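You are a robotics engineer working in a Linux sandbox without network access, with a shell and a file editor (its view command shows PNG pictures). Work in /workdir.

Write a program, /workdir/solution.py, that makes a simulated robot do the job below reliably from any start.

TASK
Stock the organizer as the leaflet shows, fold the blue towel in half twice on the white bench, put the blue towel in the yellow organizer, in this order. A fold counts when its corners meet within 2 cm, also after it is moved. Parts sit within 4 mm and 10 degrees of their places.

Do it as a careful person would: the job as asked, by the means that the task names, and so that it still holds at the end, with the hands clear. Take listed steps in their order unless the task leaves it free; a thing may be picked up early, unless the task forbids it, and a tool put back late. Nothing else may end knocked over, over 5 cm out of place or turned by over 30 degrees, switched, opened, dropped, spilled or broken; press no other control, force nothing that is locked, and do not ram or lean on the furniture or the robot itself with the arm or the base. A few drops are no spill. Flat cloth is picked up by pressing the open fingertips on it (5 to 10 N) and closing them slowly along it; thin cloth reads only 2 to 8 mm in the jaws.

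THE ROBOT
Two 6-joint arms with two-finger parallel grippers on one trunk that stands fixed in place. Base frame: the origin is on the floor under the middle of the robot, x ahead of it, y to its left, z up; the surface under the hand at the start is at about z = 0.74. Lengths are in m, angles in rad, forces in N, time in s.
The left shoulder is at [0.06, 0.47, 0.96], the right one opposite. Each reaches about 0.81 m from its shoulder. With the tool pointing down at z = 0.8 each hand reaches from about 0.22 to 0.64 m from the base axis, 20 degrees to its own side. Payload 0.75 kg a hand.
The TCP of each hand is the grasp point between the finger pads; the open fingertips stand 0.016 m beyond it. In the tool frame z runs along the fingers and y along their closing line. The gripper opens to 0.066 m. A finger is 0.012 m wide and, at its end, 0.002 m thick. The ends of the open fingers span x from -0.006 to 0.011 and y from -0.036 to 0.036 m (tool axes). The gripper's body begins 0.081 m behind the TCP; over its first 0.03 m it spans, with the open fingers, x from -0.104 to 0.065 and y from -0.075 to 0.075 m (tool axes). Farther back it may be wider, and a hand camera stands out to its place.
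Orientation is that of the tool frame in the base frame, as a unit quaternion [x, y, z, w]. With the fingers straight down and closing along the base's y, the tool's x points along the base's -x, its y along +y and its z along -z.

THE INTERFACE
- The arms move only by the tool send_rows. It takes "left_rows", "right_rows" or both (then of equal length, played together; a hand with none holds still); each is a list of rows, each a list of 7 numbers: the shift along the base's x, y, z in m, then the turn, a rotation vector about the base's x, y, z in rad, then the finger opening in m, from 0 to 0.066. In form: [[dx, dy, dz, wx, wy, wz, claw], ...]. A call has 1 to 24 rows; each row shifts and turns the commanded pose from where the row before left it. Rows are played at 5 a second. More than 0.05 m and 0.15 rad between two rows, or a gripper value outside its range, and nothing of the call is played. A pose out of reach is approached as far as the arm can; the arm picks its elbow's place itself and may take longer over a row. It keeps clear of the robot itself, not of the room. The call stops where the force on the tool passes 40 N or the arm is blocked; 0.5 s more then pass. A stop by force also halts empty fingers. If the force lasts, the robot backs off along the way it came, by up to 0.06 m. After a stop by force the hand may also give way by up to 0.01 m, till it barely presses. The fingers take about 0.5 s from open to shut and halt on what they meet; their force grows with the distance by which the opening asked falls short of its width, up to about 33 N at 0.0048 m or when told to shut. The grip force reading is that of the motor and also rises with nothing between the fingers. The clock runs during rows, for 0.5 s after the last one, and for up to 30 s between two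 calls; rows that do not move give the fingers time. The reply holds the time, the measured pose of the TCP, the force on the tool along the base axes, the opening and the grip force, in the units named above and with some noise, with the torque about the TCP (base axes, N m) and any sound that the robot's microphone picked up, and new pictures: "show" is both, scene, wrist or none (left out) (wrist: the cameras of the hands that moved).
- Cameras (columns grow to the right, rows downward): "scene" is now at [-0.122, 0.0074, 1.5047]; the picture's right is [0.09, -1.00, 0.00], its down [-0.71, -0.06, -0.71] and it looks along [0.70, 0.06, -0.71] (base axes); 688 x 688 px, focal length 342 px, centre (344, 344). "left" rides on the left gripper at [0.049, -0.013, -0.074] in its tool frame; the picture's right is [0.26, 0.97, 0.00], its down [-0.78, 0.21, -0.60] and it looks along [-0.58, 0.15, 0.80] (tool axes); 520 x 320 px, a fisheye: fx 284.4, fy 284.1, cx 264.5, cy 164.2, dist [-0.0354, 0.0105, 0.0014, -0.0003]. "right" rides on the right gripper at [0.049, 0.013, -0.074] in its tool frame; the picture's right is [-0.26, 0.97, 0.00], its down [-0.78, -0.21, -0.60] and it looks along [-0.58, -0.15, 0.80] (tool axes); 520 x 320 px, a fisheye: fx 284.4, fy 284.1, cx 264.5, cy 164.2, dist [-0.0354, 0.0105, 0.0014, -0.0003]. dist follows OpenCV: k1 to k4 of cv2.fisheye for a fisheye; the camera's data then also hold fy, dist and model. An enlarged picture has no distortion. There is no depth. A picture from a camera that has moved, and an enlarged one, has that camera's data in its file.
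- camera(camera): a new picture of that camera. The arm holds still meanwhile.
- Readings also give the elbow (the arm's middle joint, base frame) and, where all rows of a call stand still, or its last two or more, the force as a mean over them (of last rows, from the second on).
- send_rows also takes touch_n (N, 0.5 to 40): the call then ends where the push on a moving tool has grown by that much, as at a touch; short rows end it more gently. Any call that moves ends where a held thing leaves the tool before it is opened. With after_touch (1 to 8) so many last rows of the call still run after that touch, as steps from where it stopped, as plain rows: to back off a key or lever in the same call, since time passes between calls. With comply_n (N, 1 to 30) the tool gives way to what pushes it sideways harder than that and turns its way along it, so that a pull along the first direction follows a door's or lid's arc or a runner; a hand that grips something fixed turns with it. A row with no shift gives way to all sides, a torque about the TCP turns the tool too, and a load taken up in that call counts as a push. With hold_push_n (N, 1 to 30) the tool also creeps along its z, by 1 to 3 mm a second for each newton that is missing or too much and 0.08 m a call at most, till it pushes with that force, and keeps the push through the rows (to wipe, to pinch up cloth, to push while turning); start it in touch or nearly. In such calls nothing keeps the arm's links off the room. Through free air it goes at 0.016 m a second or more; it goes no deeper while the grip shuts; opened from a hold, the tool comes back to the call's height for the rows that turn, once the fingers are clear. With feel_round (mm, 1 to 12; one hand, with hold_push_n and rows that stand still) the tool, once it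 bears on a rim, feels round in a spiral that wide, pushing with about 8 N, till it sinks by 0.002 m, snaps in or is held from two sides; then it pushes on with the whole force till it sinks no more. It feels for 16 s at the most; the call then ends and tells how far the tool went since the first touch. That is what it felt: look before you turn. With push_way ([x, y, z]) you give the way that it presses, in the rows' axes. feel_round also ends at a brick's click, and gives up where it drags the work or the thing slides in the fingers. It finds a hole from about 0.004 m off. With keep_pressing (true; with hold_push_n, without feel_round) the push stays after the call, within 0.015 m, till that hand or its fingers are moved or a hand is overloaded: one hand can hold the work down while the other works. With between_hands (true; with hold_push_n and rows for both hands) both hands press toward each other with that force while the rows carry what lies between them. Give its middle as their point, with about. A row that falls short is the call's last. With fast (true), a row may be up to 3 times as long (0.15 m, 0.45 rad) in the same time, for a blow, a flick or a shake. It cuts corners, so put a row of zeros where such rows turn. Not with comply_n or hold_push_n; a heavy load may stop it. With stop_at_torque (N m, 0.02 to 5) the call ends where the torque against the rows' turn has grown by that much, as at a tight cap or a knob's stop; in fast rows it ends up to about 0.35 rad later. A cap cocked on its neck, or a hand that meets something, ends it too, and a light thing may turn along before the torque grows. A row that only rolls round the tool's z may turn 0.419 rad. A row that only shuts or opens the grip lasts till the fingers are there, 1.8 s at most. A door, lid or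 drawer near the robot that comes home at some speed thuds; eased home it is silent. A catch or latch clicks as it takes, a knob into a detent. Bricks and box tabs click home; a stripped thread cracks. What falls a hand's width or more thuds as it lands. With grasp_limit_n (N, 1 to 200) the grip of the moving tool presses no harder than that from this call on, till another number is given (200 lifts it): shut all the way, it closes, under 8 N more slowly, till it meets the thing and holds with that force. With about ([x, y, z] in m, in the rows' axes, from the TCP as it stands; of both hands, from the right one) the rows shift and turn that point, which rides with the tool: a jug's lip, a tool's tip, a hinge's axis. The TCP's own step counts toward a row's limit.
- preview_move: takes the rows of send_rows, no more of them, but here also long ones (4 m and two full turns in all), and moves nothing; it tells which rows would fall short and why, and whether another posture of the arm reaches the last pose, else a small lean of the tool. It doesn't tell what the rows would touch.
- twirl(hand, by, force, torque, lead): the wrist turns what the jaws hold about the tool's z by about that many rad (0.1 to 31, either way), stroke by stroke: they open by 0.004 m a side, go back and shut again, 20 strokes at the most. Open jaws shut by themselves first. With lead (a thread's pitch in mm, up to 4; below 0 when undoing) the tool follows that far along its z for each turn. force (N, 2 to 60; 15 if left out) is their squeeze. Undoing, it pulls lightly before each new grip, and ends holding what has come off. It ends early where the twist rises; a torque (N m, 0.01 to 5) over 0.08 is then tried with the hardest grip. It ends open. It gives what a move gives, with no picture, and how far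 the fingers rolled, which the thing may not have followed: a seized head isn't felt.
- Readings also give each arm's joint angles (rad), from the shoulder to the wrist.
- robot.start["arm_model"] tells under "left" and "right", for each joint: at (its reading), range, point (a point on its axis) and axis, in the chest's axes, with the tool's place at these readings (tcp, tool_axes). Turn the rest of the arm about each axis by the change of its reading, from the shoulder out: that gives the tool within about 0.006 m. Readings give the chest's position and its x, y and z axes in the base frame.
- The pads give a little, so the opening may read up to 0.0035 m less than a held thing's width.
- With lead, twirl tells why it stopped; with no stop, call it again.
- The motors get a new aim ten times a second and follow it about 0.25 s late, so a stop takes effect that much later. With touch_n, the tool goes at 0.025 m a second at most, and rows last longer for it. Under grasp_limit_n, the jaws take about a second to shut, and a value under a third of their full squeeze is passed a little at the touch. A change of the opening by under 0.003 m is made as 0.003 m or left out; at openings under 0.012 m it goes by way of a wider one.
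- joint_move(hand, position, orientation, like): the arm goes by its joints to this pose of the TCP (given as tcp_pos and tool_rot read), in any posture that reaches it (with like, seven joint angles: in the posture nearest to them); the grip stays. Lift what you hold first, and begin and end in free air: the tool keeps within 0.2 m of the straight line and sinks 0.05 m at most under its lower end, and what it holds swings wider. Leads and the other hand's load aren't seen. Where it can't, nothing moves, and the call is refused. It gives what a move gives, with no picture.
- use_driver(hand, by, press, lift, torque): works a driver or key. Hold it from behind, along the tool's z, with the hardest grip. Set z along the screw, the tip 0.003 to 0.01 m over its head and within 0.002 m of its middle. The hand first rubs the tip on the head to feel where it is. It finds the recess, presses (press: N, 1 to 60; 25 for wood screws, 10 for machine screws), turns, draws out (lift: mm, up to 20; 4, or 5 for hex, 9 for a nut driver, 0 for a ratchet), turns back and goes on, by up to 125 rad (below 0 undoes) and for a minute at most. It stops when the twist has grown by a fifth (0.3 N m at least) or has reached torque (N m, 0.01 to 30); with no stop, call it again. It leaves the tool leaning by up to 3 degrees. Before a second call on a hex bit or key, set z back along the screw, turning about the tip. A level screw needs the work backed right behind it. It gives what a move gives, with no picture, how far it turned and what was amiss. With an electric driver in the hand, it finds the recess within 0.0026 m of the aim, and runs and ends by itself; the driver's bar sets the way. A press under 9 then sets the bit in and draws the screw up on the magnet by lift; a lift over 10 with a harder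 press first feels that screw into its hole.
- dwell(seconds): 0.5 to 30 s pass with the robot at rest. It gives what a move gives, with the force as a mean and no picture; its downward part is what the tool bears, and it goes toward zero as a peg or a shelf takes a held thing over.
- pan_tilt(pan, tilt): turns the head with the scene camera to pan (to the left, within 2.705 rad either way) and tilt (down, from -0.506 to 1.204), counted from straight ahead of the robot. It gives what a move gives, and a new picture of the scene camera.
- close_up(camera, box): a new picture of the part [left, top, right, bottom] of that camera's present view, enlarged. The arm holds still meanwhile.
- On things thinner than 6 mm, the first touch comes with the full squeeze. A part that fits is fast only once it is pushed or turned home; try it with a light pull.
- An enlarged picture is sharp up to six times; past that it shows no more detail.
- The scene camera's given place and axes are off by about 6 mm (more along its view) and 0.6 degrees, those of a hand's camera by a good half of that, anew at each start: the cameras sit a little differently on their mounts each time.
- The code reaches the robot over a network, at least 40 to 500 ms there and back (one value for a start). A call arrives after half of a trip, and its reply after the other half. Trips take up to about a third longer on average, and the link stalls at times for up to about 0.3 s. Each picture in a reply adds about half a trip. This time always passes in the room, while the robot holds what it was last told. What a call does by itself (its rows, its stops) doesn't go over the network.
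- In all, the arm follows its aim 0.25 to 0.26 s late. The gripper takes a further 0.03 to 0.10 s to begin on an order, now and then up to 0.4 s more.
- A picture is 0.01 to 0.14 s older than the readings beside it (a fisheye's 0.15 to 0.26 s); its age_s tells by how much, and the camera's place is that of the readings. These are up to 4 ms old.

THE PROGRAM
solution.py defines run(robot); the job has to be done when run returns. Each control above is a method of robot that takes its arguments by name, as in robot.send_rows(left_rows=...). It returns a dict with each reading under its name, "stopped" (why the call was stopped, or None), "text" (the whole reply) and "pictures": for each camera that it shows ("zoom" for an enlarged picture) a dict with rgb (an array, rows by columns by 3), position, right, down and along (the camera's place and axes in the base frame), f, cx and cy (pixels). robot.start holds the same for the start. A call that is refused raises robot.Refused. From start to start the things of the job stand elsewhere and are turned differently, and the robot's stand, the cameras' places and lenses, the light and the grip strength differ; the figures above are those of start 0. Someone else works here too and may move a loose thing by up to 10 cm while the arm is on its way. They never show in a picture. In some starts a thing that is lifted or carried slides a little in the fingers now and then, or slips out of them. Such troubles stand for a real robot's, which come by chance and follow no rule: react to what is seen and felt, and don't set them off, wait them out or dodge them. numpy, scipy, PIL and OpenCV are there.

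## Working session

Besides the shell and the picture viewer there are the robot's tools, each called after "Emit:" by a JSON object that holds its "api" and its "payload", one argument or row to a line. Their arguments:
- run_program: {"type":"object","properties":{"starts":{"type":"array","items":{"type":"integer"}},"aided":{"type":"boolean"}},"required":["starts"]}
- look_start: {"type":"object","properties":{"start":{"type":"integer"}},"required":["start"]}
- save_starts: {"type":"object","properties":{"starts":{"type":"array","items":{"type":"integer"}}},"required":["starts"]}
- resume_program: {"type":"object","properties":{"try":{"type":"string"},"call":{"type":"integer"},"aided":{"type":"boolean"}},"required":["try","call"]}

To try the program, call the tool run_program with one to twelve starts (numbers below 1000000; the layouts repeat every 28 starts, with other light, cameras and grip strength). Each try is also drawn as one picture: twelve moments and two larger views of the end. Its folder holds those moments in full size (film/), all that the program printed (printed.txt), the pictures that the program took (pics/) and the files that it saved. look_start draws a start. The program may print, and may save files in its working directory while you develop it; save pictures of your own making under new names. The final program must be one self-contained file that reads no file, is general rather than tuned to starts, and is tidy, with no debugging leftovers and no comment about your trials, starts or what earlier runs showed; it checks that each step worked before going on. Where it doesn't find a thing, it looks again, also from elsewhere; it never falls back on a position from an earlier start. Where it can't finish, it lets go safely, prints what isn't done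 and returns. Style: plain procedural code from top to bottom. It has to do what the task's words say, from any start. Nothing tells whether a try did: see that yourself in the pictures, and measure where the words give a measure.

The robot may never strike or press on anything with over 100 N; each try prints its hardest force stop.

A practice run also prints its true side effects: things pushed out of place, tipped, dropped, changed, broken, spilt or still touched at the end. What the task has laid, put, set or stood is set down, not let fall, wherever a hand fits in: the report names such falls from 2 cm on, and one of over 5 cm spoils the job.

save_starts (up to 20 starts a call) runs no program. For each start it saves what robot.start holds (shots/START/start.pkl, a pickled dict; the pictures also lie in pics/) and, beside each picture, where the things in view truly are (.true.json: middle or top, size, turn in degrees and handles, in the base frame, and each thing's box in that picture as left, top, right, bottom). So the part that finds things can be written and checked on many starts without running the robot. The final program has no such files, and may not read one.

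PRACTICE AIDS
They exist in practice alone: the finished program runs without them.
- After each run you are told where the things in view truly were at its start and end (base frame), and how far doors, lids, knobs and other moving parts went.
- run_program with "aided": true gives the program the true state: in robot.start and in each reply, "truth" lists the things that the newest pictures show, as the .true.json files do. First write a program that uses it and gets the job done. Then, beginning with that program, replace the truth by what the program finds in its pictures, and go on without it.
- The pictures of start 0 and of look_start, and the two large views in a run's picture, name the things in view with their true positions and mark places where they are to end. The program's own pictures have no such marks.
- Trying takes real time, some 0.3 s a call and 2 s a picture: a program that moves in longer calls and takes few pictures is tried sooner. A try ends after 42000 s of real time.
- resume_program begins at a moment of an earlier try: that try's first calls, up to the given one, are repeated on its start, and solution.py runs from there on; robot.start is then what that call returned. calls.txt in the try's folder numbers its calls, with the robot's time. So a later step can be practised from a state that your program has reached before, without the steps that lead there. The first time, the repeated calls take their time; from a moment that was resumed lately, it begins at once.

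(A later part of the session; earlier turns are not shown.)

```bash
cd /workdir; sed -n '331,$p' dev/p5_towel.py
```

```text
def gather(robot, grips, push):
    """Pinches up a ridge midway between each hand's fingertips. Shut in one go, they take a lower layer too."""
    press_down(robot, grips, 0.001)
    bear_down(robot, grips, push)
    for _ in range(3):
        t0 = TRUTH['time']  #dev
        reply = send(robot, {hand: [ARM[hand]['read']] * 2 for hand in grips}, {hand: [0] for hand in grips})
        log('    shut %.1f' % (TRUTH['time'] - t0), *[(mm(tips(hand) - grip['pose'][0] - grip['pose'][1] @ ARM[hand]['tip']), ARM[hand]['width'], int(ARM[hand]['force'][2])) for hand, grip in grips.items()])
        if not reply['stopped']:
            break
    for hand in grips:
        ARM[hand]['slack'][1], ARM[hand]['grip'] = 1, 0
    raise_tips(robot, grips, 0.008)


def gather_twofold(robot, hand, grip, push):
    """Pinches up both layers, once more if the fingers close too far. Tells whether they hold enough."""
    for again in (False, True):
        if again:
            hold_still(robot, hand, [0.012, grip['opening']])
        gather(robot, {hand: grip}, push)
        log('   seed', hand, gathers(), [ARM[hand]['width'] for hand in ARM])
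        if ARM[hand]['width'] > 0.0017:
            return True
    return False


def clear_of_other(hand, pose):
    return all(hands_gap(pose, tcp(other)) > 0.015 for other in ARM if other != hand and holds_cloth(other))


def grip_yaw(hand, corner, turn, across=False):
    """The yaw for taking a corner that is then turned by so much, closing along its middle line or across it. Or None."""
    point, options = at(corner['point'] + (0.024 if across else 0.008) * corner['inward'], CLOTH), []
    outward = bearing(point - SHOULDER[hand])
    for skew in (0, 0.25, -0.25) + (0.5, -0.5) * across:
        for half in (0, np.pi):
            yaw = outward + wrap(bearing(corner['inward']) + np.pi / 2 * (not across) + skew + half - outward)
            pose = level_tips(hand, point, yaw, most=0.8 if across else 0.5)
            twist = max(abs(yaw - outward), abs(yaw + turn - outward))
            if pose is not None and twist < 2.6 and clear_of_other(hand, pose):
                options.append((effort(hand, pose) + abs(skew) + 0.1 * twist, yaw))
    return min(options, default=(0, None))[1]


def can_take(hand, corner, turn):
    free = room_at(corner['point']) > 0.01 and organizer_gap(corner['point']) > 0.035
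    return ((free or beyond_tray(corner['point'] + 0.03 * corner['inward']) < -0.025)
            and any(grip_yaw(hand, corner, turn, across) is not None for across in (False, True)))


def nip(robot, hand, corner, turn):
    """Takes a corner by its tip, with one finger on the cloth and the other pressed on the bench just outside it."""
    corner, yaw = dict(corner), grip_yaw(hand, corner, turn)
    if yaw is None:
        return False
    side = np.sign(heading(yaw + np.pi / 2) @ corner['inward'])
    for bite in (0.026, 0.03):
        middle = bite * corner['inward'] - (bite + 0.01) / 2 * side * heading(yaw + np.pi / 2)
        pose = level_tips(hand, at(corner['point'] + middle, CLOTH), yaw, most=0.56)
        grip = {'pose': pose, 'yaw': yaw, 'opening': bite + 0.01, 'drift': (0, 0)}
        seen = None if pose is None else corner_in(hover(robot, {hand: grip})[hand], corner)
        if seen is None:
            log('   nip: not seen', hand, pose is None)
            break
        log('   nip', hand, 'seen', mm(seen - corner['point']), 'effort %.2f' % effort(hand, pose), nearest_true(at(seen, CLOTH)))
        grip['pose'] = rolled((pose[0] + at(seen - corner['point'], 0), pose[1]), yaw, 0.05 * side)
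        grip['inner'] = side
        if close_on_cloth(robot, {hand: grip}, step=0.013):
            return True
        corner['point'] = seen
    return False


def pinch(robot, hand, corner, turn, inset=0.026, opening=OPEN):
    """Takes a corner with a finger on either side of it."""
    yaw = grip_yaw(hand, corner, turn, across=True)
    pose = None if yaw is None else level_tips(hand, at(corner['point'] + inset * corner['inward'], CLOTH), yaw)
    if pose is None:
        return False
    log('   pinch', hand, 'effort %.2f' % effort(hand, pose), nearest_true(at(corner['point'], CLOTH)))
    grip = {'pose': pose, 'yaw': yaw, 'opening': opening, 'drift': (0, 0)}
    seen = corner_in(hover(robot, {hand: grip})[hand], corner)
    if seen is not None:
        grip['pose'] = pose[0] + at(seen - corner['point'], 0), pose[1]
    return close_on_cloth(robot, {hand: grip}, step=0.01)


def take_corner(robot, hand, corner, turn):
    if nip(robot, hand, corner, turn) or pinch(robot, hand, corner, turn) or pinch(robot, hand, corner, turn, 0.036):
        return True
    TOWEL['missed'].append(corner['point'])
    return False


def take_top_corner(robot, hand, corner, turn):
    """Takes only the uppermost layer at a corner, if it can."""
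    return pinch(robot, hand, corner, turn, 0.03, 0.04) or take_corner(robot, hand, corner, turn)


def cloth_path(hand, points):
    """The poses that bring the holding fingertips to these points (x, y, z, yaw, lean, pitch), as far as they reach."""
    path = [tcp(hand)]
    for point in np.array(points):
        outward = bearing(point[:3] - SHOULDER[hand])
        pose = reaching(hand, point[:3], np.clip(point[3], outward - 2.6, outward + 2.6), *point[4:], tip=ARM[hand]['tip'])
        if pose is None: log('    OUT OF REACH', hand, point)  #dev
        path.append(pose or path[-1])
    return path[1:]


def lead_cloth(robot, ways, step=0.03):
    """Leads the held cloth through each hand's points (x, y, z, yaw and maybe lean and pitch). Tells whether all of them still hold it."""
    starts = {hand: [*tips(hand), ARM[hand]['yaw'], ARM[hand]['lean'], ARM[hand]['pitch']] for hand in ways}
    ways = {hand: np.array([starts[hand]] + [[*point, *starts[hand][len(point):]] for point in way]) for hand, way in ways.items()}
    lengths = np.max([norm(np.diff(way, axis=0) * [1, 1, 1, 0.2, 0.2, 0.2]) for way in ways.values()], axis=0)
    along = np.r_[0, np.cumsum(lengths + 1e-6)]
    shares, paths = np.linspace(0, along[-1], int(along[-1] / step) + 2)[1:], {}
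    for hand, way in ways.items():
        paths[hand] = cloth_path(hand, np.column_stack([np.interp(shares, along, column) for column in way.T]))
        ARM[hand]['yaw'], ARM[hand]['lean'], ARM[hand]['pitch'] = way[-1, 3:]
    follow_on(robot, paths)
    return all(map(holds_cloth, ways))


def smooth_out(robot, hands):
    """Sets the held corners down where they are and lets go, stroking those that are held by their tips outward."""
    for _ in range(2):
        if max(abs(tips(hand)[2] - CLOTH - 0.004) for hand in hands) > 0.003:
            lead_cloth(robot, {hand: [[*tips(hand)[:2], CLOTH + 0.004, ARM[hand]['yaw']]] for hand in hands}, 0.012)
    send(robot, {hand: [ARM[hand]['read']] * 2 for hand in hands}, {hand: [0.012 if ARM[hand]['inner'] else 0.05] for hand in hands})
    ends = {hand: tips(hand)[:2] - 0.019 * ARM[hand]['inner'] * heading(ARM[hand]['yaw'] + np.pi / 2) for hand in hands if ARM[hand]['inner']}
    if ends:
        lead_cloth(robot, {hand: [[*end, CLOTH + z, ARM[hand]['yaw']] for z in (0.003, -0.003)] for hand, end in ends.items()}, 0.007)
    leave_cloth(robot, hands)


def shove(robot, point, end, turn, level=CLOTH):
    """Presses the open fingertips on the towel and slides and turns it with them. Tells whether a hand reaches."""
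    shares = np.linspace(0, 1, int(max(norm(end - point) / 0.02, abs(turn) / 0.1)) + 2)

    def path(hand, yaw, shares):
        return [level_tips(hand, at(point + share * (end - point), level), yaw + share * turn) for share in shares]

    options = []
    for hand in ARM:
        for yaw in bearing((point + end) / 2 - SHOULDER[hand][:2]) - turn / 2 + np.linspace(-1.2, 1.2, 9):
            poses = path(hand, yaw, np.linspace(0, 1, 7))
            if all(pose is not None for pose in poses):
                options.append((max(effort(hand, pose) for pose in poses), hand, yaw))
    if not options:
        return False
    _, hand, yaw = min(options)
    poses = [pose for pose in path(hand, yaw, shares) if pose is not None]
    grips = {hand: {'pose': (poses[0][0] + 0.002 * UP, poses[0][1]), 'yaw': yaw, 'opening': OPEN}}
    hover(robot, grips)
    press_down(robot, grips)
    lower = min(tips(hand)[2] - level - 0.002, 0.01) * UP
    follow(robot, {hand: [(position + lower, axes) for position, axes in poses[:1] + poses]}, hold_push_n=14, push_way=[0, 0, -1])
    log('   shoved', hand, mm(tcp(hand)[0] - poses[-1][0]), mm(turn_between(poses[-1][1], tcp(hand)[1])), ARM[hand]['force'])
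    leave_cloth(robot, [hand])
    TOWEL['middle'] = end
    return True


def hands_gap(left, right):
    points = gripper_points(0.03)[::3]
    return cKDTree(left[0] + points @ left[1].T).query(right[0] + points @ right[1].T)[0].min()


def wheel(robot, middle, axis, half, place, turn):
    """Presses a hand on each end of the towel, so far from its middle along the heading axis,
    and slides and turns it with both, keeping it taut. Tells whether they reach."""
    def path(hand, yaw, count):
        return [reaching(hand, at(middle + share * (place - middle) + SIDE[hand] * (half + min(0.03 * share, 0.007)) * heading(axis + share * turn),
                                  CLOTH), yaw + share * turn, most=0.9) for share in np.linspace(0, 1, count)]

    options = {hand: [(yaw, path(hand, yaw, 6)) for yaw in axis + np.arange(-4, 4) * np.pi / 4] for hand in ARM}
    options = {hand: [(yaw, poses) for yaw, poses in found if None not in poses and abs(yaw_of(hand, poses[-1]) - yaw_of(hand, poses[0]) - turn) < 1]
               for hand, found in options.items()}
    choices = [(min(min(map(hands_gap, left, right)), 0.06) - 0.01 * max(effort('left', pose) for pose in left)
                - 0.01 * max(effort('right', pose) for pose in right) - 0.002 * (abs(yaw_of('left', left[0])) + abs(yaw_of('right', right[0]) - 1)), a, b)
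               for a, left in options['left'] for b, right in options['right'] if min(map(hands_gap, left, right)) > 0.025]
    if not choices:
        return False
    yaws = dict(zip(ARM, max(choices)[1:]))
    paths = {hand: path(hand, yaw, int(max(norm(place - middle) / 0.02, abs(turn) / 0.1)) + 4) for hand, yaw in yaws.items()}
    log('   wheel', max(choices), axis, turn)
    grips = {hand: {'pose': (poses[0][0] + 0.002 * UP, poses[0][1]), 'yaw': yaws[hand], 'opening': 0} for hand, poses in paths.items()}
    hover(robot, grips, None)
    press_down(robot, grips)
    follow(robot, {hand: [(position + min(tips(hand)[2] - CLOTH - 0.002, 0.01) * UP, axes) for position, axes in poses[:1] * 2 + poses]
                   for hand, poses in paths.items()}, hold_push_n=8, push_way=[0, 0, -1])
    log('   wheeled', *[(mm(tcp(hand)[0] - paths[hand][-1][0]), ARM[hand]['force']) for hand in ARM])
    leave_cloth(robot, list(ARM))
    TOWEL['middle'] = place
    return True


# ---------------------------------------------------------------- pulling the towel open

def room_at(points):
    """How far points are inside the free part of the bench."""
    return np.min([bench_margin(points), organizer_gap(points), leaflet_gap(points)], axis=0)


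def worth_trying(outline):
    """The outline's corners other than the ends of a fold, those counting less where a grip has failed."""
    return [dict(corner, quality=corner['quality'] * 0.2 ** sum(norm(corner['point'] - point) < 0.03 for point in TOWEL['missed']))
            for corner in outline_corners(outline) if TOWEL['loose'] is None or corner['inward'] @ heading(TOWEL['loose']) < -0.4]


def within_reach(hand, points):
    return (0.2 < norm(points - SHOULDER[hand][:2])) & (norm(points - SHOULDER[hand][:2]) < 0.655)


def trail(body, way, lengths):
    """A flat thing is dragged by a point, its middle lying at body from there. Returns its turn and its travel."""
    arm = 1.2 * norm(body)
    before = wrap(bearing(-body) - way)
    after = 2 * np.arctan(np.tan(before / 2) * np.exp(-lengths / arm))
    return after - before, lengths + arm * np.log(np.cos(before / 2) ** 2 / np.cos(after / 2) ** 2)


def possible_drags(hand, hull, centre, corner):
    """For each drag by this corner that the room allows: its end, the towel's turn and the towel's travel."""
    point, lengths, drags = corner['point'], np.arange(0.04, 0.5, 0.025), []
    least = min(room_at(hull).min() - 0.02, 0.0)
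    for way in bearing(point - centre) + np.radians(np.arange(-90, 91, 10)):
        turns, travels = trail(centre - point, way, lengths)
        ends = point + lengths[:, None] * heading(way)
        hulls = ends[:, None] + (hull - point) @ np.swapaxes(rot_z(turns), 1, 2)[:, :2, :2]
        fine = (room_at(hulls).min(1) > least) & (room_at(ends) > 0.035) & within_reach(hand, ends) & (organizer_gap(ends) > 0.055)
        for k in range(np.argmin(np.r_[fine, False])):
            drags.append({'hand': hand, 'corner': corner, 'end': ends[k], 'turn': turns[k], 'travel': travels[k],
                          'way': way, 'hull': hulls[k], 'body': centre - point})
    return drags


def carried(drag, points):
    return drag['end'] + (points - drag['corner']['point']) @ rot_z(drag['turn'])[:2, :2].T


def plan_drag(outline):
    """The drag that pulls out the most cloth or brings a corner to the right hand, also counting the next one. Or None."""
    hull = cv2.approxPolyDP(cv2.convexHull(outline.astype(np.float32)), 0.006, True)[:, 0].astype(float)
    centre, corners = centre_of(outline), worth_trying(outline)
    for corner in corners:
        out = unit(corner['point'] - centre)
        corner['short'] = max(np.hypot(SHORT, LONG) - np.ptp(hull @ out), 0)
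        corner['fresh'] = 1 / (1 + 3 * sum(weight * max(out @ way, 0) ** 4 for way, weight in TOWEL['drags']))

    def gain(drag):
        corner, right = drag['corner'], SHOULDER['right'][:2]
        spread = min(drag['travel'], 1.6 * corner['short'] + 0.02, 0.28)
        handed = ramp(norm(drag['end'] - right), 0.68, 0.6) - ramp(norm(corner['point'] - right), 0.68, 0.6)
        return corner['quality'] * corner['fresh'] * (spread + 0.25 * max(handed, 0)) * (1 - 0.25 * abs(drag['turn']))

    best = (0, None)
    for corner in corners:
        hand = next((hand for hand in ARM if can_take(hand, corner, 0)), None)
        drags = sorted(possible_drags(hand, hull, centre, corner) if hand else [], key=lambda drag: -gain(drag))
        for drag in drags[:6] + drags[6::12]:
            later = [0]
            for other in corners:
                moved = dict(other, point=carried(drag, other['point']))
                if other is not corner and other['quality'] > 0.25 and within_reach('left', moved['point']) and room_at(moved['point']) > 0.01:
                    later += map(gain, possible_drags('left', drag['hull'], carried(drag, centre), moved))
            score = gain(drag) + 0.3 * max(later) + 0.1 * min(room_at(drag['hull']).min(), 0)
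            if score > best[0]:
                best = (score, drag)
    return best[1]


def drag_towel(robot, drag):
    """Drags the towel low over the bench by a corner, which pulls out what is tucked under."""
    hand, corner = drag['hand'], drag['corner']
    if not take_corner(robot, hand, corner, drag['turn']):
        return
    start, way = tips(hand)[:2], []
    length = norm(drag['end'] - start)
    for gone in np.linspace(0, length, 8)[1:]:
        way.append([*(start + gone * unit(drag['end'] - start)), CLOTH + min(0.014, 0.004 + 0.2 * (length - gone)),
                    ARM[hand]['yaw'] + trail(drag['body'], drag['way'], gone)[0]])
    lead_cloth(robot, {hand: way})
    smooth_out(robot, [hand])
    TOWEL.update(middle=carried(drag, corner['point'] + drag['body']), missed=[],
                 drags=[(rot_z(drag['turn'])[:2, :2] @ way, 0.6 * weight) for way, weight in TOWEL['drags'] + [(-unit(drag['body']), 1.6)]])


# ---------------------------------------------------------------- spreading the towel

def turn_for(pair):
    return wrap(np.pi / 2 - bearing(pair['left']['point'] - pair['right']['point']))


def best_pair(outline):
    """The two corners, one for each hand, that most likely are the ends of one edge. Returns that likelihood too."""
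    corners, best = worth_trying(outline), (0, None)
    for pair in ({'right': right, 'left': left} for right in corners for left in corners if left is not right):
        edge, turn = bearing(pair['left']['point'] - pair['right']['point']), turn_for(pair)
        angles = np.array([wrap(edge - bearing(pair['right']['inward'])), wrap(bearing(pair['left']['inward']) - edge - np.pi)])
        square = np.exp(-np.sum(((angles * np.sign(angles.sum()) - np.pi / 4) / 0.55) ** 2))
        score = (np.sqrt(pair['left']['quality'] * pair['right']['quality']) * (0.25 + 0.75 * square) * (1 - 0.1 * abs(turn))
                 * np.interp(edge_length(pair), [0.18, 0.27, 0.305, 0.32, 0.34, 0.36], [0, 1, 1, 0.8, 0.8, 0])
                 * np.prod([ramp(norm(pair[hand]['point'] - SHOULDER[hand][:2]), 0.95, 0.58) for hand in ARM]))
        if score > best[0] and abs(turn) < 1.9 and all(can_take(hand, pair[hand], turn) for hand in ARM):
            best = (score, pair)
    return best


def corner_again(robot, corner):
    """The corner as it lies now that the towel may have been shifted."""
    outline = towel_outline(scene_zoom(robot, at(corner['point'], CLOTH), 0.25))
    alike = [other for other in (outline_corners(outline) if outline is not None else [])
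             if other['inward'] @ corner['inward'] > 0.7 and norm(other['point'] - corner['point']) < 0.07]
    return min(alike, key=lambda other: norm(other['point'] - corner['point']), default=corner)


def take_anywhere(robot, outline, take):
    """Takes the towel with one hand, by its best corner if one can be reached."""
    corners = sorted(worth_trying(outline), key=lambda corner: -corner['quality'])
    for hand in ARM:
        for corner in corners:
            if corner['quality'] > 0.1 and can_take(hand, corner, 0):
                return take(robot, hand, corner, 0)
    inside = outline[::10] + 0.03 * unit(centre_of(outline) - outline[::10])
    for hand in ARM:
        for point in inside[np.argsort(-room_at(inside))]:
            yaw = bearing(point - SHOULDER[hand][:2])
            pose = level_tips(hand, at(point, CLOTH + 0.003), yaw)
            if (pose is not None and (room_at(point) > 0.02 or beyond_tray(point) < -0.04)
                    and all(norm(point - missed) > 0.03 for missed in TOWEL['missed'])):
                grips = {hand: {'pose': pose, 'yaw': yaw, 'opening': OPEN, 'drift': (0, 0)}}
                hover(robot, grips)
                TOWEL['missed'].append(point)
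                return close_on_cloth(robot, grips, step=0.013)
    if not TOWEL['missed']:
        raise GiveUp('the towel lies out of reach')
    TOWEL['missed'].clear()


def take_end(robot, hand, way):
    """Takes the corner of the towel that lies farthest along a way, while the other hand holds on.
    Returns where the towel ends, or None if that is too near the other hand."""
    def turn(corner):
        return turn_for({hand: corner, other: held})

    other, outline = 'left' if hand == 'right' else 'right', look_at_towel(robot)
    end, held = outline[np.argmax(outline @ way)], {'point': tips(other)[:2]}
    snap('end', [(end + 0.05 * way, end)])
    if norm(end - held['point']) < 0.14:
        return None
    corners = [corner for corner in outline_corners(outline) if (end - corner['point']) @ way < 0.04 and can_take(hand, corner, turn(corner))]
    if corners:
        best = max(corners, key=lambda corner: corner['point'] @ way + 0.04 * corner['quality'])
        take_corner(robot, hand, best, turn(best))
    return end


def fold_corner():
    """Where the towel's near right corner is to lie for folding."""
    x = max(TOP['edges'][0] + 0.04, 0.3)
    return np.array([x, max(organizer_corners()[:, 1].max() + 0.04, np.interp(x, [0.3, 0.4], [0.01, -0.04]))])


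def hang_out(robot, hand, x, y):
    """Lifts the towel by one hand till it hangs free over a place, which leaves a true corner lowest,
    and lays that end out toward the other hand. Tells whether the hand still holds it."""
    start, yaw = tips(hand), ARM[hand]['yaw']
    end = -0.5 * SIDE[hand] + np.clip(yaw + 0.5 * SIDE[hand], -1.2, 1.2)
    ARM[hand].update(lean=0, pitch=0)
    stand_aside(robot)
    lead_cloth(robot, {hand: [[*start[:2], max(start[2], BENCH + 0.12), yaw], [x, max(start[1], y - 0.1), BENCH + 0.35, end],
                              [x, y, BENCH + 0.46, end]]}, 0.04)
    note(robot.dwell(seconds=1))
    TOWEL['middle'] = np.array([x + 0.05, y + 0.1 * SIDE[hand]])
    return lead_cloth(robot, {hand: [[x, y + SIDE[hand] * out, BENCH + z, end] for out, z in ((0.045, 0.39), (0.17, 0.24), (0.2, 0.2))]})


def span():
    return norm(tips('left') - tips('right'))


def lead_edge(robot, stations, width, y, step=0.03):
    """Carries the edge held by both hands through stations (x, z over the bench), square to the robot, so wide and about y."""
    edge = tips('left') - tips('right')
    start = np.r_[(tips('left') + tips('right')) / 2, norm(edge[:2]), wrap(bearing(edge) - np.pi / 2)]
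    goals = np.array([[x, y, BENCH + z, width, 0] for x, z in stations])
    states = np.vstack([np.linspace(start, goals[0], 7)[1:], goals[1:]])
    return lead_cloth(robot, {hand: [[*(state[:2] + SIDE[hand] * state[3] / 2 * heading(state[4] + np.pi / 2)), state[2],
                                      ARM[hand]['yaw'] + state[4] - start[4]] for state in states] for hand in ARM}, step)


def hang_taut(robot, widest):
    """Lifts the towel by both hands and parts them till it holds them back. Tells whether they still hold it."""
    def part(step):
        before = span()
        lead_cloth(robot, {'left': [[*(tips('left') + [0, step, 0]), ARM['left']['yaw']]]}, 0.008)
        log('     part', mm(span()), mm(span() - before))
        return span() - before

    (near, right), width, gains = fold_corner(), np.clip(span() - 0.01, 0.2, 0.29), [0.015]
    level = max(BENCH + 0.08, *(tips(hand)[2] for hand in ARM))
    if (lead_cloth(robot, {hand: [[*tips(hand)[:2], level, ARM[hand]['yaw']]] for hand in ARM})
            and lead_edge(robot, [(near, 0.33)], width, right + 0.012 + width / 2, 0.04)):
        while span() < widest and np.mean(gains[-2:]) > 0.0122:
            gains.append(part(0.015))
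        part(-0.006)
    log('   taut', mm(span()), [ARM[hand]['width'] for hand in ARM], *[nearest_true(tips(hand)) for hand in ARM])
    return all(map(holds_cloth, ARM))


def near_edge(y):
    return (TOP['edges'][0] - TOP['inward'][0, 1] * y) / TOP['inward'][0, 0]


def gap_in_front():
    """Whether cloth can hang down between the robot and the bench."""
    return near_edge(0.15) > 0.228


def lay_over_edge(robot, hang, width, y, beyond, pitch=0):
    """Lowers the end of what hangs so long from the hands in front of the bench, if there is a gap, and draws it onto the bench
    till the hands are so far beyond its edge. So it comes to lie smooth, with nothing tucked under. With the left fingers
    pitched back, the layers between them bend less and stay even. Tells whether both hands still hold it."""
    edge = max(near_edge(y), 0.25)
    x, rest = (max(edge - 0.055, 0.215), hang - 0.06) if gap_in_front() else (0.24, hang + 0.01)
    end = min(edge + beyond, 0.045 + np.sqrt(0.73 ** 2 - (y - width / 2 + 0.47) ** 2))
    lead_edge(robot, [(x + 0.04, max(hang + 0.005, rest)), (x - 0.005, max(hang + 0.005, rest))], width, y)
    if pitch:
        lead_cloth(robot, {'left': [[*tips('left'), ARM['left']['yaw'], ARM['left']['lean'], pitch]]})
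    note(robot.dwell(seconds=0.6))
    lead_edge(robot, [(x, rest)], width, y, 0.02)
    TOWEL['middle'] = np.array([end - hang / 2, y])
    return lead_edge(robot, [(edge + 0.25 * rest, 0.82 * rest), (min(edge + 0.68 * rest, end - 0.06), 0.45 * rest + 0.01),
                             (min(edge + rest, end - 0.04), 0.035), (end - 0.025, 0.016), (end, 0.01)], width, y, 0.025)


def lay_corners(robot, hands):
    """Lets go of the far corners of the towel."""
    for hand in hands:
        ARM[hand]['inner'] = abs(ARM[hand]['inner']) * np.sign(heading(ARM[hand]['yaw'] + np.pi / 2) @ [-1, -SIDE[hand]])
    smooth_out(robot, hands)


def holders(robot):
    """The hands that hold the towel. One that has lost it opens and rises."""
    for hand in ARM:
        if 'tip' in ARM[hand] and not holds_cloth(hand):
            let_go(robot, [hand])
    return list(filter(holds_cloth, ARM))


def lies_crosswise(robot):
    """Whether the towel's edge toward the robot is a long one."""
    outline = look_at_towel(robot)
    across = outline[np.abs(outline[:, 0] - outline[:, 0].min() - 0.09) < 0.002, 1]
    snap('laid %.0f' % (1e3 * np.ptp(across) if len(across) else 0))
    return len(across) > 1 and np.ptp(across) > 0.32


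def spread_towel(robot):
    """Goes from any hold on the towel to the two corners of a short edge, and lays it out with them far from the robot.
    Held by one point, its lowest corner is the opposite one. Laid out by these two or by a long edge, the corner
    that comes nearest on the right shares a short edge with that in the right hand."""
    opposite, shift = False, np.zeros(2)
    for _ in range(7):
        hands = holders(robot)
        if hands:
            TOWEL.update(loose=None, missed=[], drags=[], fresh=False)
        if len(hands) == 1:
            other, opposite = 'right' if hands == ['left'] else 'left', True
            place = fold_corner() + [0.06, 0.08 + 0.04 * SIDE[other]]
            end = take_end(robot, other, heading(SIDE[other] * np.pi / 2)) if hang_out(robot, hands[0], *(place + shift)) else None
            if end is None:
                break
            shift = np.clip(shift + place - end, -0.08, 0.04) * (not holds_cloth(other))
        elif hands and hang_taut(robot, 0.38 if opposite else 0.312):
            width, opposite = span(), False
            diagonal = width > 0.328
            hang, beyond = (0.25, 0.29) if diagonal else (LONG - 0.01, LONG + 0.012)
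            if lay_over_edge(robot, hang, width, fold_corner()[1] + 0.012 + width / 2, beyond):
                if not diagonal and not lies_crosswise(robot):
                    return lay_corners(robot, list(ARM))
                lay_corners(robot, ['left'])
                take_end(robot, 'left', heading(-2.75))
    hands = holders(robot)
    if hands:
        lead_cloth(robot, {hand: [[*(fold_corner() + [0.16, 0.2 + 0.14 * SIDE[hand]]), BENCH + 0.02, ARM[hand]['yaw']]] for hand in hands})
        smooth_out(robot, hands)


def pull_clear(robot, outline):
    """Draws a towel that hangs over the bench's near edge or lies close to the organizer into the free. Tells whether it did."""
    middle, gap = centre_of(outline), organizer_gap(outline).min()
    aside, hanging = 0.06 - max(gap, 0.01) if gap < 0.035 else 0, np.sum(outline[:, 0] < TOP['edges'][0] + 0.012) > 12
    ahead = min(room_at(outline[outline[:, 0] > middle[0]] + [0.07, aside]).min() + 0.06, 0.07, LONG + 0.035 - np.ptp(outline[:, 0]))
    way = np.array([ahead * (ahead > 0.02 and hanging), aside])
    return way.any() and any(shove(robot, place, place + way, 0) for place in (middle + 0.08 * unit(way), middle))
```

```bash
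cd /workdir; cat dev/p6_fold.py; cat dev/e28.py
```

```text
# ---------------------------------------------------------------- folding the towel

# By the number of layers: how far from its sides the towel is pinched, and how far the hands part again as it hangs.
INSET, TAUT = {1: 0.016, 2: 0.02}, {1: 0.01, 2: 0.003}


def lies_as(outline, length, breadth):
    """The corners of the towel, if it lies flat, so long ahead and so broad across. Else None."""
    corners, missing, crooked = fit_sides(outline)
    log('   fit', length, breadth, corners is not None and (mm(side_lengths(corners)), mm(missing), mm(crooked), mm(corners[0])))
    flat = crooked < 0.008 and missing.max() < 0.016
    return corners if flat and np.abs(side_lengths(corners) - [breadth, length, breadth, length] - 0.003).max() < 0.0135 else None


def folded_once(robot):
    """The corners of the towel, if it lies folded in half with its ends meeting at the near side. Else None."""
    corners = lies_as(look_at_towel(robot), LONG / 2, SHORT)
    return corners if corners is not None and all(norm(spread_at(robot, corners, k)) < 0.015 for k in (0, 3)) else None


def folded_twice(robot):
    """Whether the towel lies folded in four with its corners meeting at the near left. Halves that lie askew widen the near side."""
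    corners = lies_as(look_at_towel(robot), SHORT / 2, LONG / 2)
    if corners is None:
        return False
    near, _, far, _ = side_lengths(corners)
    return norm(np.maximum(spread_at(robot, corners, 3), [near - far, 0])) < 0.0175


def side_grip(hand, point, along, opening, lean=0):
    """A hand's pinch on this point near the towel's side. Or None."""
    for yaw in bearing(-SIDE[hand] * along) + SIDE[hand] * np.array([0, 0.15, 0.3]):
        pose = level_tips(hand, at(point, CLOTH + 0.001), yaw, lean, 0.95)
        if pose is not None:
            return {'pose': pose, 'yaw': yaw, 'lean': np.arcsin(pose[1][:2, 2] @ heading(yaw)), 'opening': opening, 'drift': (0, 0)}
    return None


def flat_half(outline):
    """The middles of the towel's long sides, if it is spread lengthwise and its near or far half lies flat. Else None."""
    corners = sorted(outline_corners(outline), key=lambda corner: corner['point'][0])
    for pair in ({'right': right, 'left': left} for right in corners for left in corners if left is not right):
        inward = frame_of(pair)[1] * np.sign(frame_of(pair)[1] @ (centre_of(outline) - pair['right']['point']))
        within = LONG / 2 + 0.02 - (outline - pair['right']['point']) @ inward
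        if (abs(turn_for(pair)) > 0.5 or abs(edge_length(pair) - SHORT + 0.002) > 0.012 or within.min() > 0.1 - LONG / 2
                or area_of(outline) < (0.78 if inward[0] > 0 else 0.96) * SHORT * LONG):
            continue
        half = outline[within > 0]
        found, missing, crooked = fit_sides(np.vstack([half, half + 2 * within[within > 0, None] * inward]))
        ends = [0, 3] if inward[0] > 0 else [1, 2]
        log('   half', ends, mm(edge_length(pair)), crooked < 1 and (mm(missing[ends]), mm(crooked)), mm(np.ptp(within)))
        if crooked < 0.0075 and missing[ends].max() < 0.02:
            for hand, point in zip(('right', 'left'), found[ends]):
                side = outline[np.argmin(norm(outline - point - LONG / 2 * inward))]
                pair[hand] = {'point': point + (LONG / 2 + 0.002) * unit(side - point)}
            return pair
    return None


def middle_grips(pair, layers):
    """Both hands' pinches on the line between two points of the towel's sides, leaning apart as much as they need. Or None."""
    (along, ahead), best = frame_of(pair), (0.014, None)
    nearer = {'left': 0.001, 'right': 0.001 if layers == 1 else -0.003}
    for leans in ([(0, 0)], [(0.25, 0.6), (0.25, 0.72), (0.35, 0.72)])[layers - 1]:
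        grips = {hand: side_grip(hand, pair[hand]['point'] - SIDE[hand] * INSET[layers] * along - nearer[hand] * ahead, along, 0.05, lean)
                 for hand, lean in zip(('left', 'right'), leans)}
        gap = hands_gap(grips['left']['pose'], grips['right']['pose']) if all(grips.values()) else 0
        if best[0] < min(gap - 0.002, 0.018):
            best = (gap, grips)
    return best[1]


def fold_across(robot, pair, layers):
    """Lifts the towel by the line between the middles of its sides and lays both halves down with their ends toward the robot.
    Tells whether it did."""
    along, grips = frame_of(pair)[0], middle_grips(pair, layers)
    for hand, camera in hover(robot, grips).items():
        beyond = edge_in(camera, pair[hand]['point'], bearing(SIDE[hand] * along), CLOTH + 0.002 * (hand == 'right' and layers == 2))
        shift, (position, axes) = np.clip(beyond or 0, -0.006, 0.012) * SIDE[hand] * along, grips[hand]['pose']
        pair[hand]['point'], grips[hand]['pose'] = pair[hand]['point'] + shift, (position + at(shift, 0), axes)
    if layers == 2: log('  first', gathers(True))  #dev
    if layers == 1:
        gather(robot, grips, 12)
    elif gather_twofold(robot, 'left', grips['left'], 17):
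        gather_twofold(robot, 'right', grips['right'], 19)
    if not all(map(holds_cloth, ARM)):
        let_go(robot, [hand for hand in ARM if 'tip' in ARM[hand]], 0.05)
        return False
    if layers == 2: log('  gathered', gathers())  #dev
    log('   middle', layers, *[mm(tips(hand) - at(pair[hand]['point'], BENCH)) for hand in ARM], [round(float(ARM[hand]['lean']), 2) for hand in ARM], mm(span()), mm(edge_length(pair)), [ARM[hand]['width'] for hand in ARM])
    if layers == 2: peek(robot, 'pinched', at_=at((pair['left']['point'] + pair['right']['point']) / 2, CLOTH), half=0.2)  #dev
    return lay_by_crease(robot, pair, (LONG if layers == 1 else SHORT) / 2 - 0.005, layers)


def lay_by_crease(robot, pair, hang, layers):
    """Lifts the towel, which the hands hold on the crease between two points, and lays it down with its ends toward the robot.
    Tells whether they held it to the end."""
    along, breadth = frame_of(pair)[0], edge_length(pair)
    width = breadth - 2 * INSET[layers] + TAUT[layers]
    beyond = hang + (0.12 if layers == 1 and not gap_in_front() else 0.03)
    ends = {hand: tips(hand)[:2] + SIDE[hand] * along * (width - span()) / 2 for hand in ARM}
    if not (lead_cloth(robot, {hand: [[*ends[hand], BENCH + z, bearing(-SIDE[hand] * along)] for z in (0.04, hang + 0.015)] for hand in ARM}, 0.025)
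            and lay_over_edge(robot, hang, width, fold_corner()[1] + breadth / 2, beyond, 0.45 * (layers - 1))):
        spread_towel(robot)
        return False
    log('LAID', layers, '-', spread4() if layers == 2 else mm(pair_gap()), true_gaps(), mm(span()), mm(width))
    if layers == 2: peek(robot, 'landed', at_=at(TOWEL['middle'], CLOTH), half=0.17)  #dev
    open_along(robot, np.array([1, 0]))
    leave_cloth(robot, list(ARM))
    TOWEL['loose'] = np.pi if layers == 1 else 3 * np.pi / 4
    return True


def open_along(robot, way):
    """Opens both hands while they go on a little way, which leaves the cloth lying."""
    send(robot, {hand: [(share * at(0.012 * way, 0.004), DOWN) for share in (0, 0.2, 0.6, 1, 1)] for hand in ARM},
         {hand: [0.012, 0.035, 0.05, 0.06] for hand in ARM})


def curling(hand, point, inward, side, bite, roll, lean=0):
    """The grip on an edge: the finger on one side rests on the towel, the other comes up to it along the bench. Or None."""
    yaw, opening = wrap(bearing(inward) - side * np.pi / 2), bite + 0.014
    pose = level_tips(hand, at(point + (bite - opening / 2) * inward, CLOTH + 0.001), yaw, lean, 0.95)
    return pose and {'pose': rolled(pose, yaw, side * roll), 'yaw': yaw, 'lean': np.arcsin(pose[1][:2, 2] @ heading(yaw)), 'opening': opening,
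                     'drift': opening / 2 * inward}


def side_middles(corners):
    return {'right': {'point': corners[:2].mean(0)}, 'left': {'point': corners[2:].mean(0)}}


def fold_again(robot, corners):
    """Turns the folded towel so that its open side faces left, and folds it across. Tells whether it did."""
    axis = bearing(corners[3] + corners[2] - corners[0] - corners[1])
    for _ in range(4):
        if abs(axis) < 0.3 and middle_grips(side_middles(corners), 2) is not None:
            return fold_across(robot, side_middles(corners), 2)
        if not wheel(robot, corners.mean(0), axis, 0.1, fold_corner() + [SHORT / 2 - 0.03, LONG / 4 - 0.005], -axis - 0.03):
            break
        corners, TOWEL['loose'] = lies_as(look_at_towel(robot), SHORT, LONG / 2), np.pi / 2
        snap('turned'); log('  TURNED', true_gaps(), corners is not None)
        if corners is None:
            break
        axis = bearing(corners[1] + corners[2] - corners[0] - corners[3])
    return False


def open_towel(robot, outline):
    """Does one thing toward laying the towel flat: pulls it into the free, drags it by a corner, or spreads it from two corners or from one point."""
    (score, pair), share = best_pair(outline), area_of(outline) / (SHORT * LONG)
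    if share > 0.6 and score < 0.5 and TOWEL['pulls'] < 2 and pull_clear(robot, outline):
        snap('pull %.2f' % score)
        TOWEL['pulls'] += 1
        return
    TOWEL['tries'] += 1
    folded, hopeful = TOWEL['loose'] is not None, TOWEL['tries'] < 6 + 2 * (score > 0.4)
    enough = 0.2 if folded else max(0.28 * 0.75 ** len(TOWEL['drags']) * np.interp(share, [0.55, 0.8], [1, 0.4]), 0.1)
    draggable = not folded and (TOWEL['fresh'] or share > 0.45) and len(TOWEL['drags']) < 2 + 2 * TOWEL['fresh']
    drag = plan_drag(outline) if hopeful and score < enough and draggable else None
    if drag is not None:
        snap('drag %.2f' % score, [(drag['corner']['point'], drag['end'])])
        return drag_towel(robot, drag)
    take, TOWEL['pulls'] = take_top_corner if folded else take_corner, 0
    if hopeful and score > enough:
        snap('pair %.2f' % score, [(pair['right']['point'], pair['left']['point'])])
        if take(robot, 'right', pair['right'], turn_for(pair)) and not take(robot, 'left', corner_again(robot, pair['left']), turn_for(pair)):
            return smooth_out(robot, ['right'])
    else:
        snap('hang %.2f' % score)
        TOWEL['tries'] = 0
        take_anywhere(robot, outline, take)
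    spread_towel(robot)


def fold_towel(robot):
    """Opens the towel and folds it twice, till the folds come out right. Tells whether they did."""
    failed = 0
    while TOWEL['steps'] < 70:
        TOWEL['steps'] += 1
        outline = look_at_towel(robot)
        log('LOOK', 'area %.2f' % (area_of(outline) / (SHORT * LONG)))
        pair = flat_half(outline)
        if pair is None or middle_grips(pair, 1) is None or failed > 1:
            failed = 0
            open_towel(robot, outline)
            continue
        snap('fold')
        if not fold_across(robot, pair, 1):
            failed += 1
            if failed == 1:
                pull_clear(robot, look_at_towel(robot))
            continue
        corners = folded_once(robot)
        TOWEL['tries'] = TOWEL['tries'] + 2 if corners is None else 0
        snap('F1'); log('FOLD1', true_gaps(), corners is not None)
        if corners is not None and fold_again(robot, corners):
            good = folded_twice(robot)
            snap('F2'); log('FOLD2', spread4(), true_gaps(), good)
            if good:
                return True
    return False


# ---------------------------------------------------------------- putting the towel away

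TRAY, HALF_TRAY = np.array([0.055, 0]), np.array([0.106, 0.123])


def tray_entry():
    """The heading over the tray's nearest free wall, and how far that wall is from the tray's middle."""
    walls = ((-np.pi / 2, HALF_TRAY[1]), (np.pi, HALF_TRAY[0]), (np.pi / 2, HALF_TRAY[1]))
    return min(((wrap(ORGANIZER['pose'][2] + way), half) for way, half in walls), key=lambda wall: abs(wall[0] + np.pi / 2))


def turn_to(robot, outline, front, goal, place):
    """Shoves the folded towel to a place, with the side that faces the heading front toward the heading goal.
    Returns its outline and that side's heading."""
    for _ in range(3):
        middle, _, _, angle = box_of(outline)
        front += wrap(4 * (angle - front)) / 4
        turn = wrap(goal - front)
        if abs(turn) < 0.22 and norm(place - middle) < 0.035:
            break
        if not any(shove(robot, middle, middle + share * (place - middle), turn) for share in (1, 0.7, 0.4, 0)):
            shove(robot, middle, place, 0)
            turn = 0
        outline, front = look_at_towel(robot), front + turn
        log('  TURNED', true_gaps(), box_of(outline))
    return outline, front + wrap(4 * (box_of(outline)[3] - front)) / 4


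def crease_grip(point, front, bite=0.02, roll=0.2):
    return curling('right', point, -heading(front), 1, bite, roll)


def take_crease(robot, outline, front, bite, roll):
    """Takes the folded towel by the very edge of the crease that faces this heading. Tells whether it holds it."""
    middle, way = box_of(outline)[0], heading(front)
    point = middle + ((outline - middle) @ way)[np.abs(cross(way, outline - middle)) < 0.01].max() * way
    grip = crease_grip(point, front, bite, roll)
    beyond = grip and edge_in(hover(robot, {'right': grip})['right'], point, front, CLOTH + 0.005)
    log('   crease', beyond, bite, roll)
    grip = None if beyond is None else crease_grip(point + beyond * way, front, bite, roll)
    return grip is not None and close_on_cloth(robot, {'right': grip}, 8, 0.006, 0.002)


def draw_into_tray(robot, depth):
    """Draws the held towel, which is so deep, over the wall into the tray and lets go."""
    (entry, half), tray = tray_entry(), on_organizer(TRAY + [0.012, 0], 0)[:2]
    peek(robot, 'T1', ['right'])
    end = min(depth / 2 - 0.01, half - 0.045)
    stations = ((-half - 0.027, 0.8), (-0.05, 0.8), (end, 0.78), (end, FLOOR + 0.014))
    lead_cloth(robot, {'right': [[*tips('right')[:2], 0.785, ARM['right']['yaw']]]
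                       + [[*(tray + along * heading(entry)), z, entry + np.pi / 2] for along, z in stations]}, 0.012)
    peek(robot, 'T3', ['right'])
    let_go(robot, ['right'], 0.036)
    TOWEL.update(middle=tray, loose=entry + 3 * np.pi / 4)


def beyond_tray(outline):
    """How far the outline reaches over the tray's walls."""
    return (np.abs(in_organizer(outline) - TRAY) - HALF_TRAY).max()


def put_towel_in(robot):
    """Puts the folded towel, whose last crease faces ahead, in the tray. Tells whether it lies within the walls."""
    front, outline = 0, look_at_towel(robot)
    for bite, roll in ((0.02, 0.2), (0.024, 0.12), (0.028, 0.06), (0.028, 0.02)) * 2:
        (entry, half), tray, middle = tray_entry(), on_organizer(TRAY, 0)[:2], box_of(outline)[0]
        if beyond_tray(outline) < 0.006:
            return True
        if beyond_tray(middle[None]) < -0.03:
            shove(robot, middle, tray, 0, FLOOR + 0.002)
        else:
            if organizer_gap(outline).min() > -0.02:
                place = tray - (half + 0.125) * heading(entry)
                while crease_grip(place + 0.11 * heading(entry) + [0.02, 0.02], entry) is None and place[0] > 0.4:
                    place = place - [0.01, 0]
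                outline, front = turn_to(robot, outline, front, entry, place)
                snap('staged')
                TOWEL['loose'] = front + 3 * np.pi / 4
            front += wrap(4 * (box_of(outline)[3] - front)) / 4
            if take_crease(robot, outline, front, bite, roll):
                draw_into_tray(robot, np.ptp(outline @ heading(front)))
        outline = look_at_towel(robot)
        snap('T', mid=(0.52, -0.15)); log('PUT', true_gaps(), box_of(outline), mm(beyond_tray(outline)))
    return beyond_tray(outline) < 0.006


def folded_in_tray(robot):
    """Whether the towel's corners still meet."""
    outline = look_at_towel(robot)
    corners = fit_sides(outline)[0]
    if corners is None or not 0.85 < 4 * area_of(outline) / (SHORT * LONG) < 1.2:
        return False
    return norm(spread_at(robot, corners, np.argmax(corners @ heading(TOWEL['loose'])), FLOOR + 0.002)) < 0.0195

SPAN = 900
def run(robot):
    begin(robot); LIMIT[0] = TRUTH['time'] + SPAN
    try:
        look_over_bench(robot); back = make_room(robot)
        for n in NIPPLES: n.update(state='seated', middle=seat_of(n), axis=UP)
        TOP['towel'] = False; TOP['heights'] = widened(height_map(), 0.012)
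        while fold_towel(robot):
            if LIMIT[0] - TRUTH['time'] < 60: LIMIT[0] = TRUTH['time'] + 60
            ok = put_towel_in(robot); log('IN', ok, ok and folded_in_tray(robot), spread4())
            if LIMIT[0] - TRUTH['time'] < 250: break
    except GiveUp as e: log('GIVEUP', e)
    look_away(robot)
```

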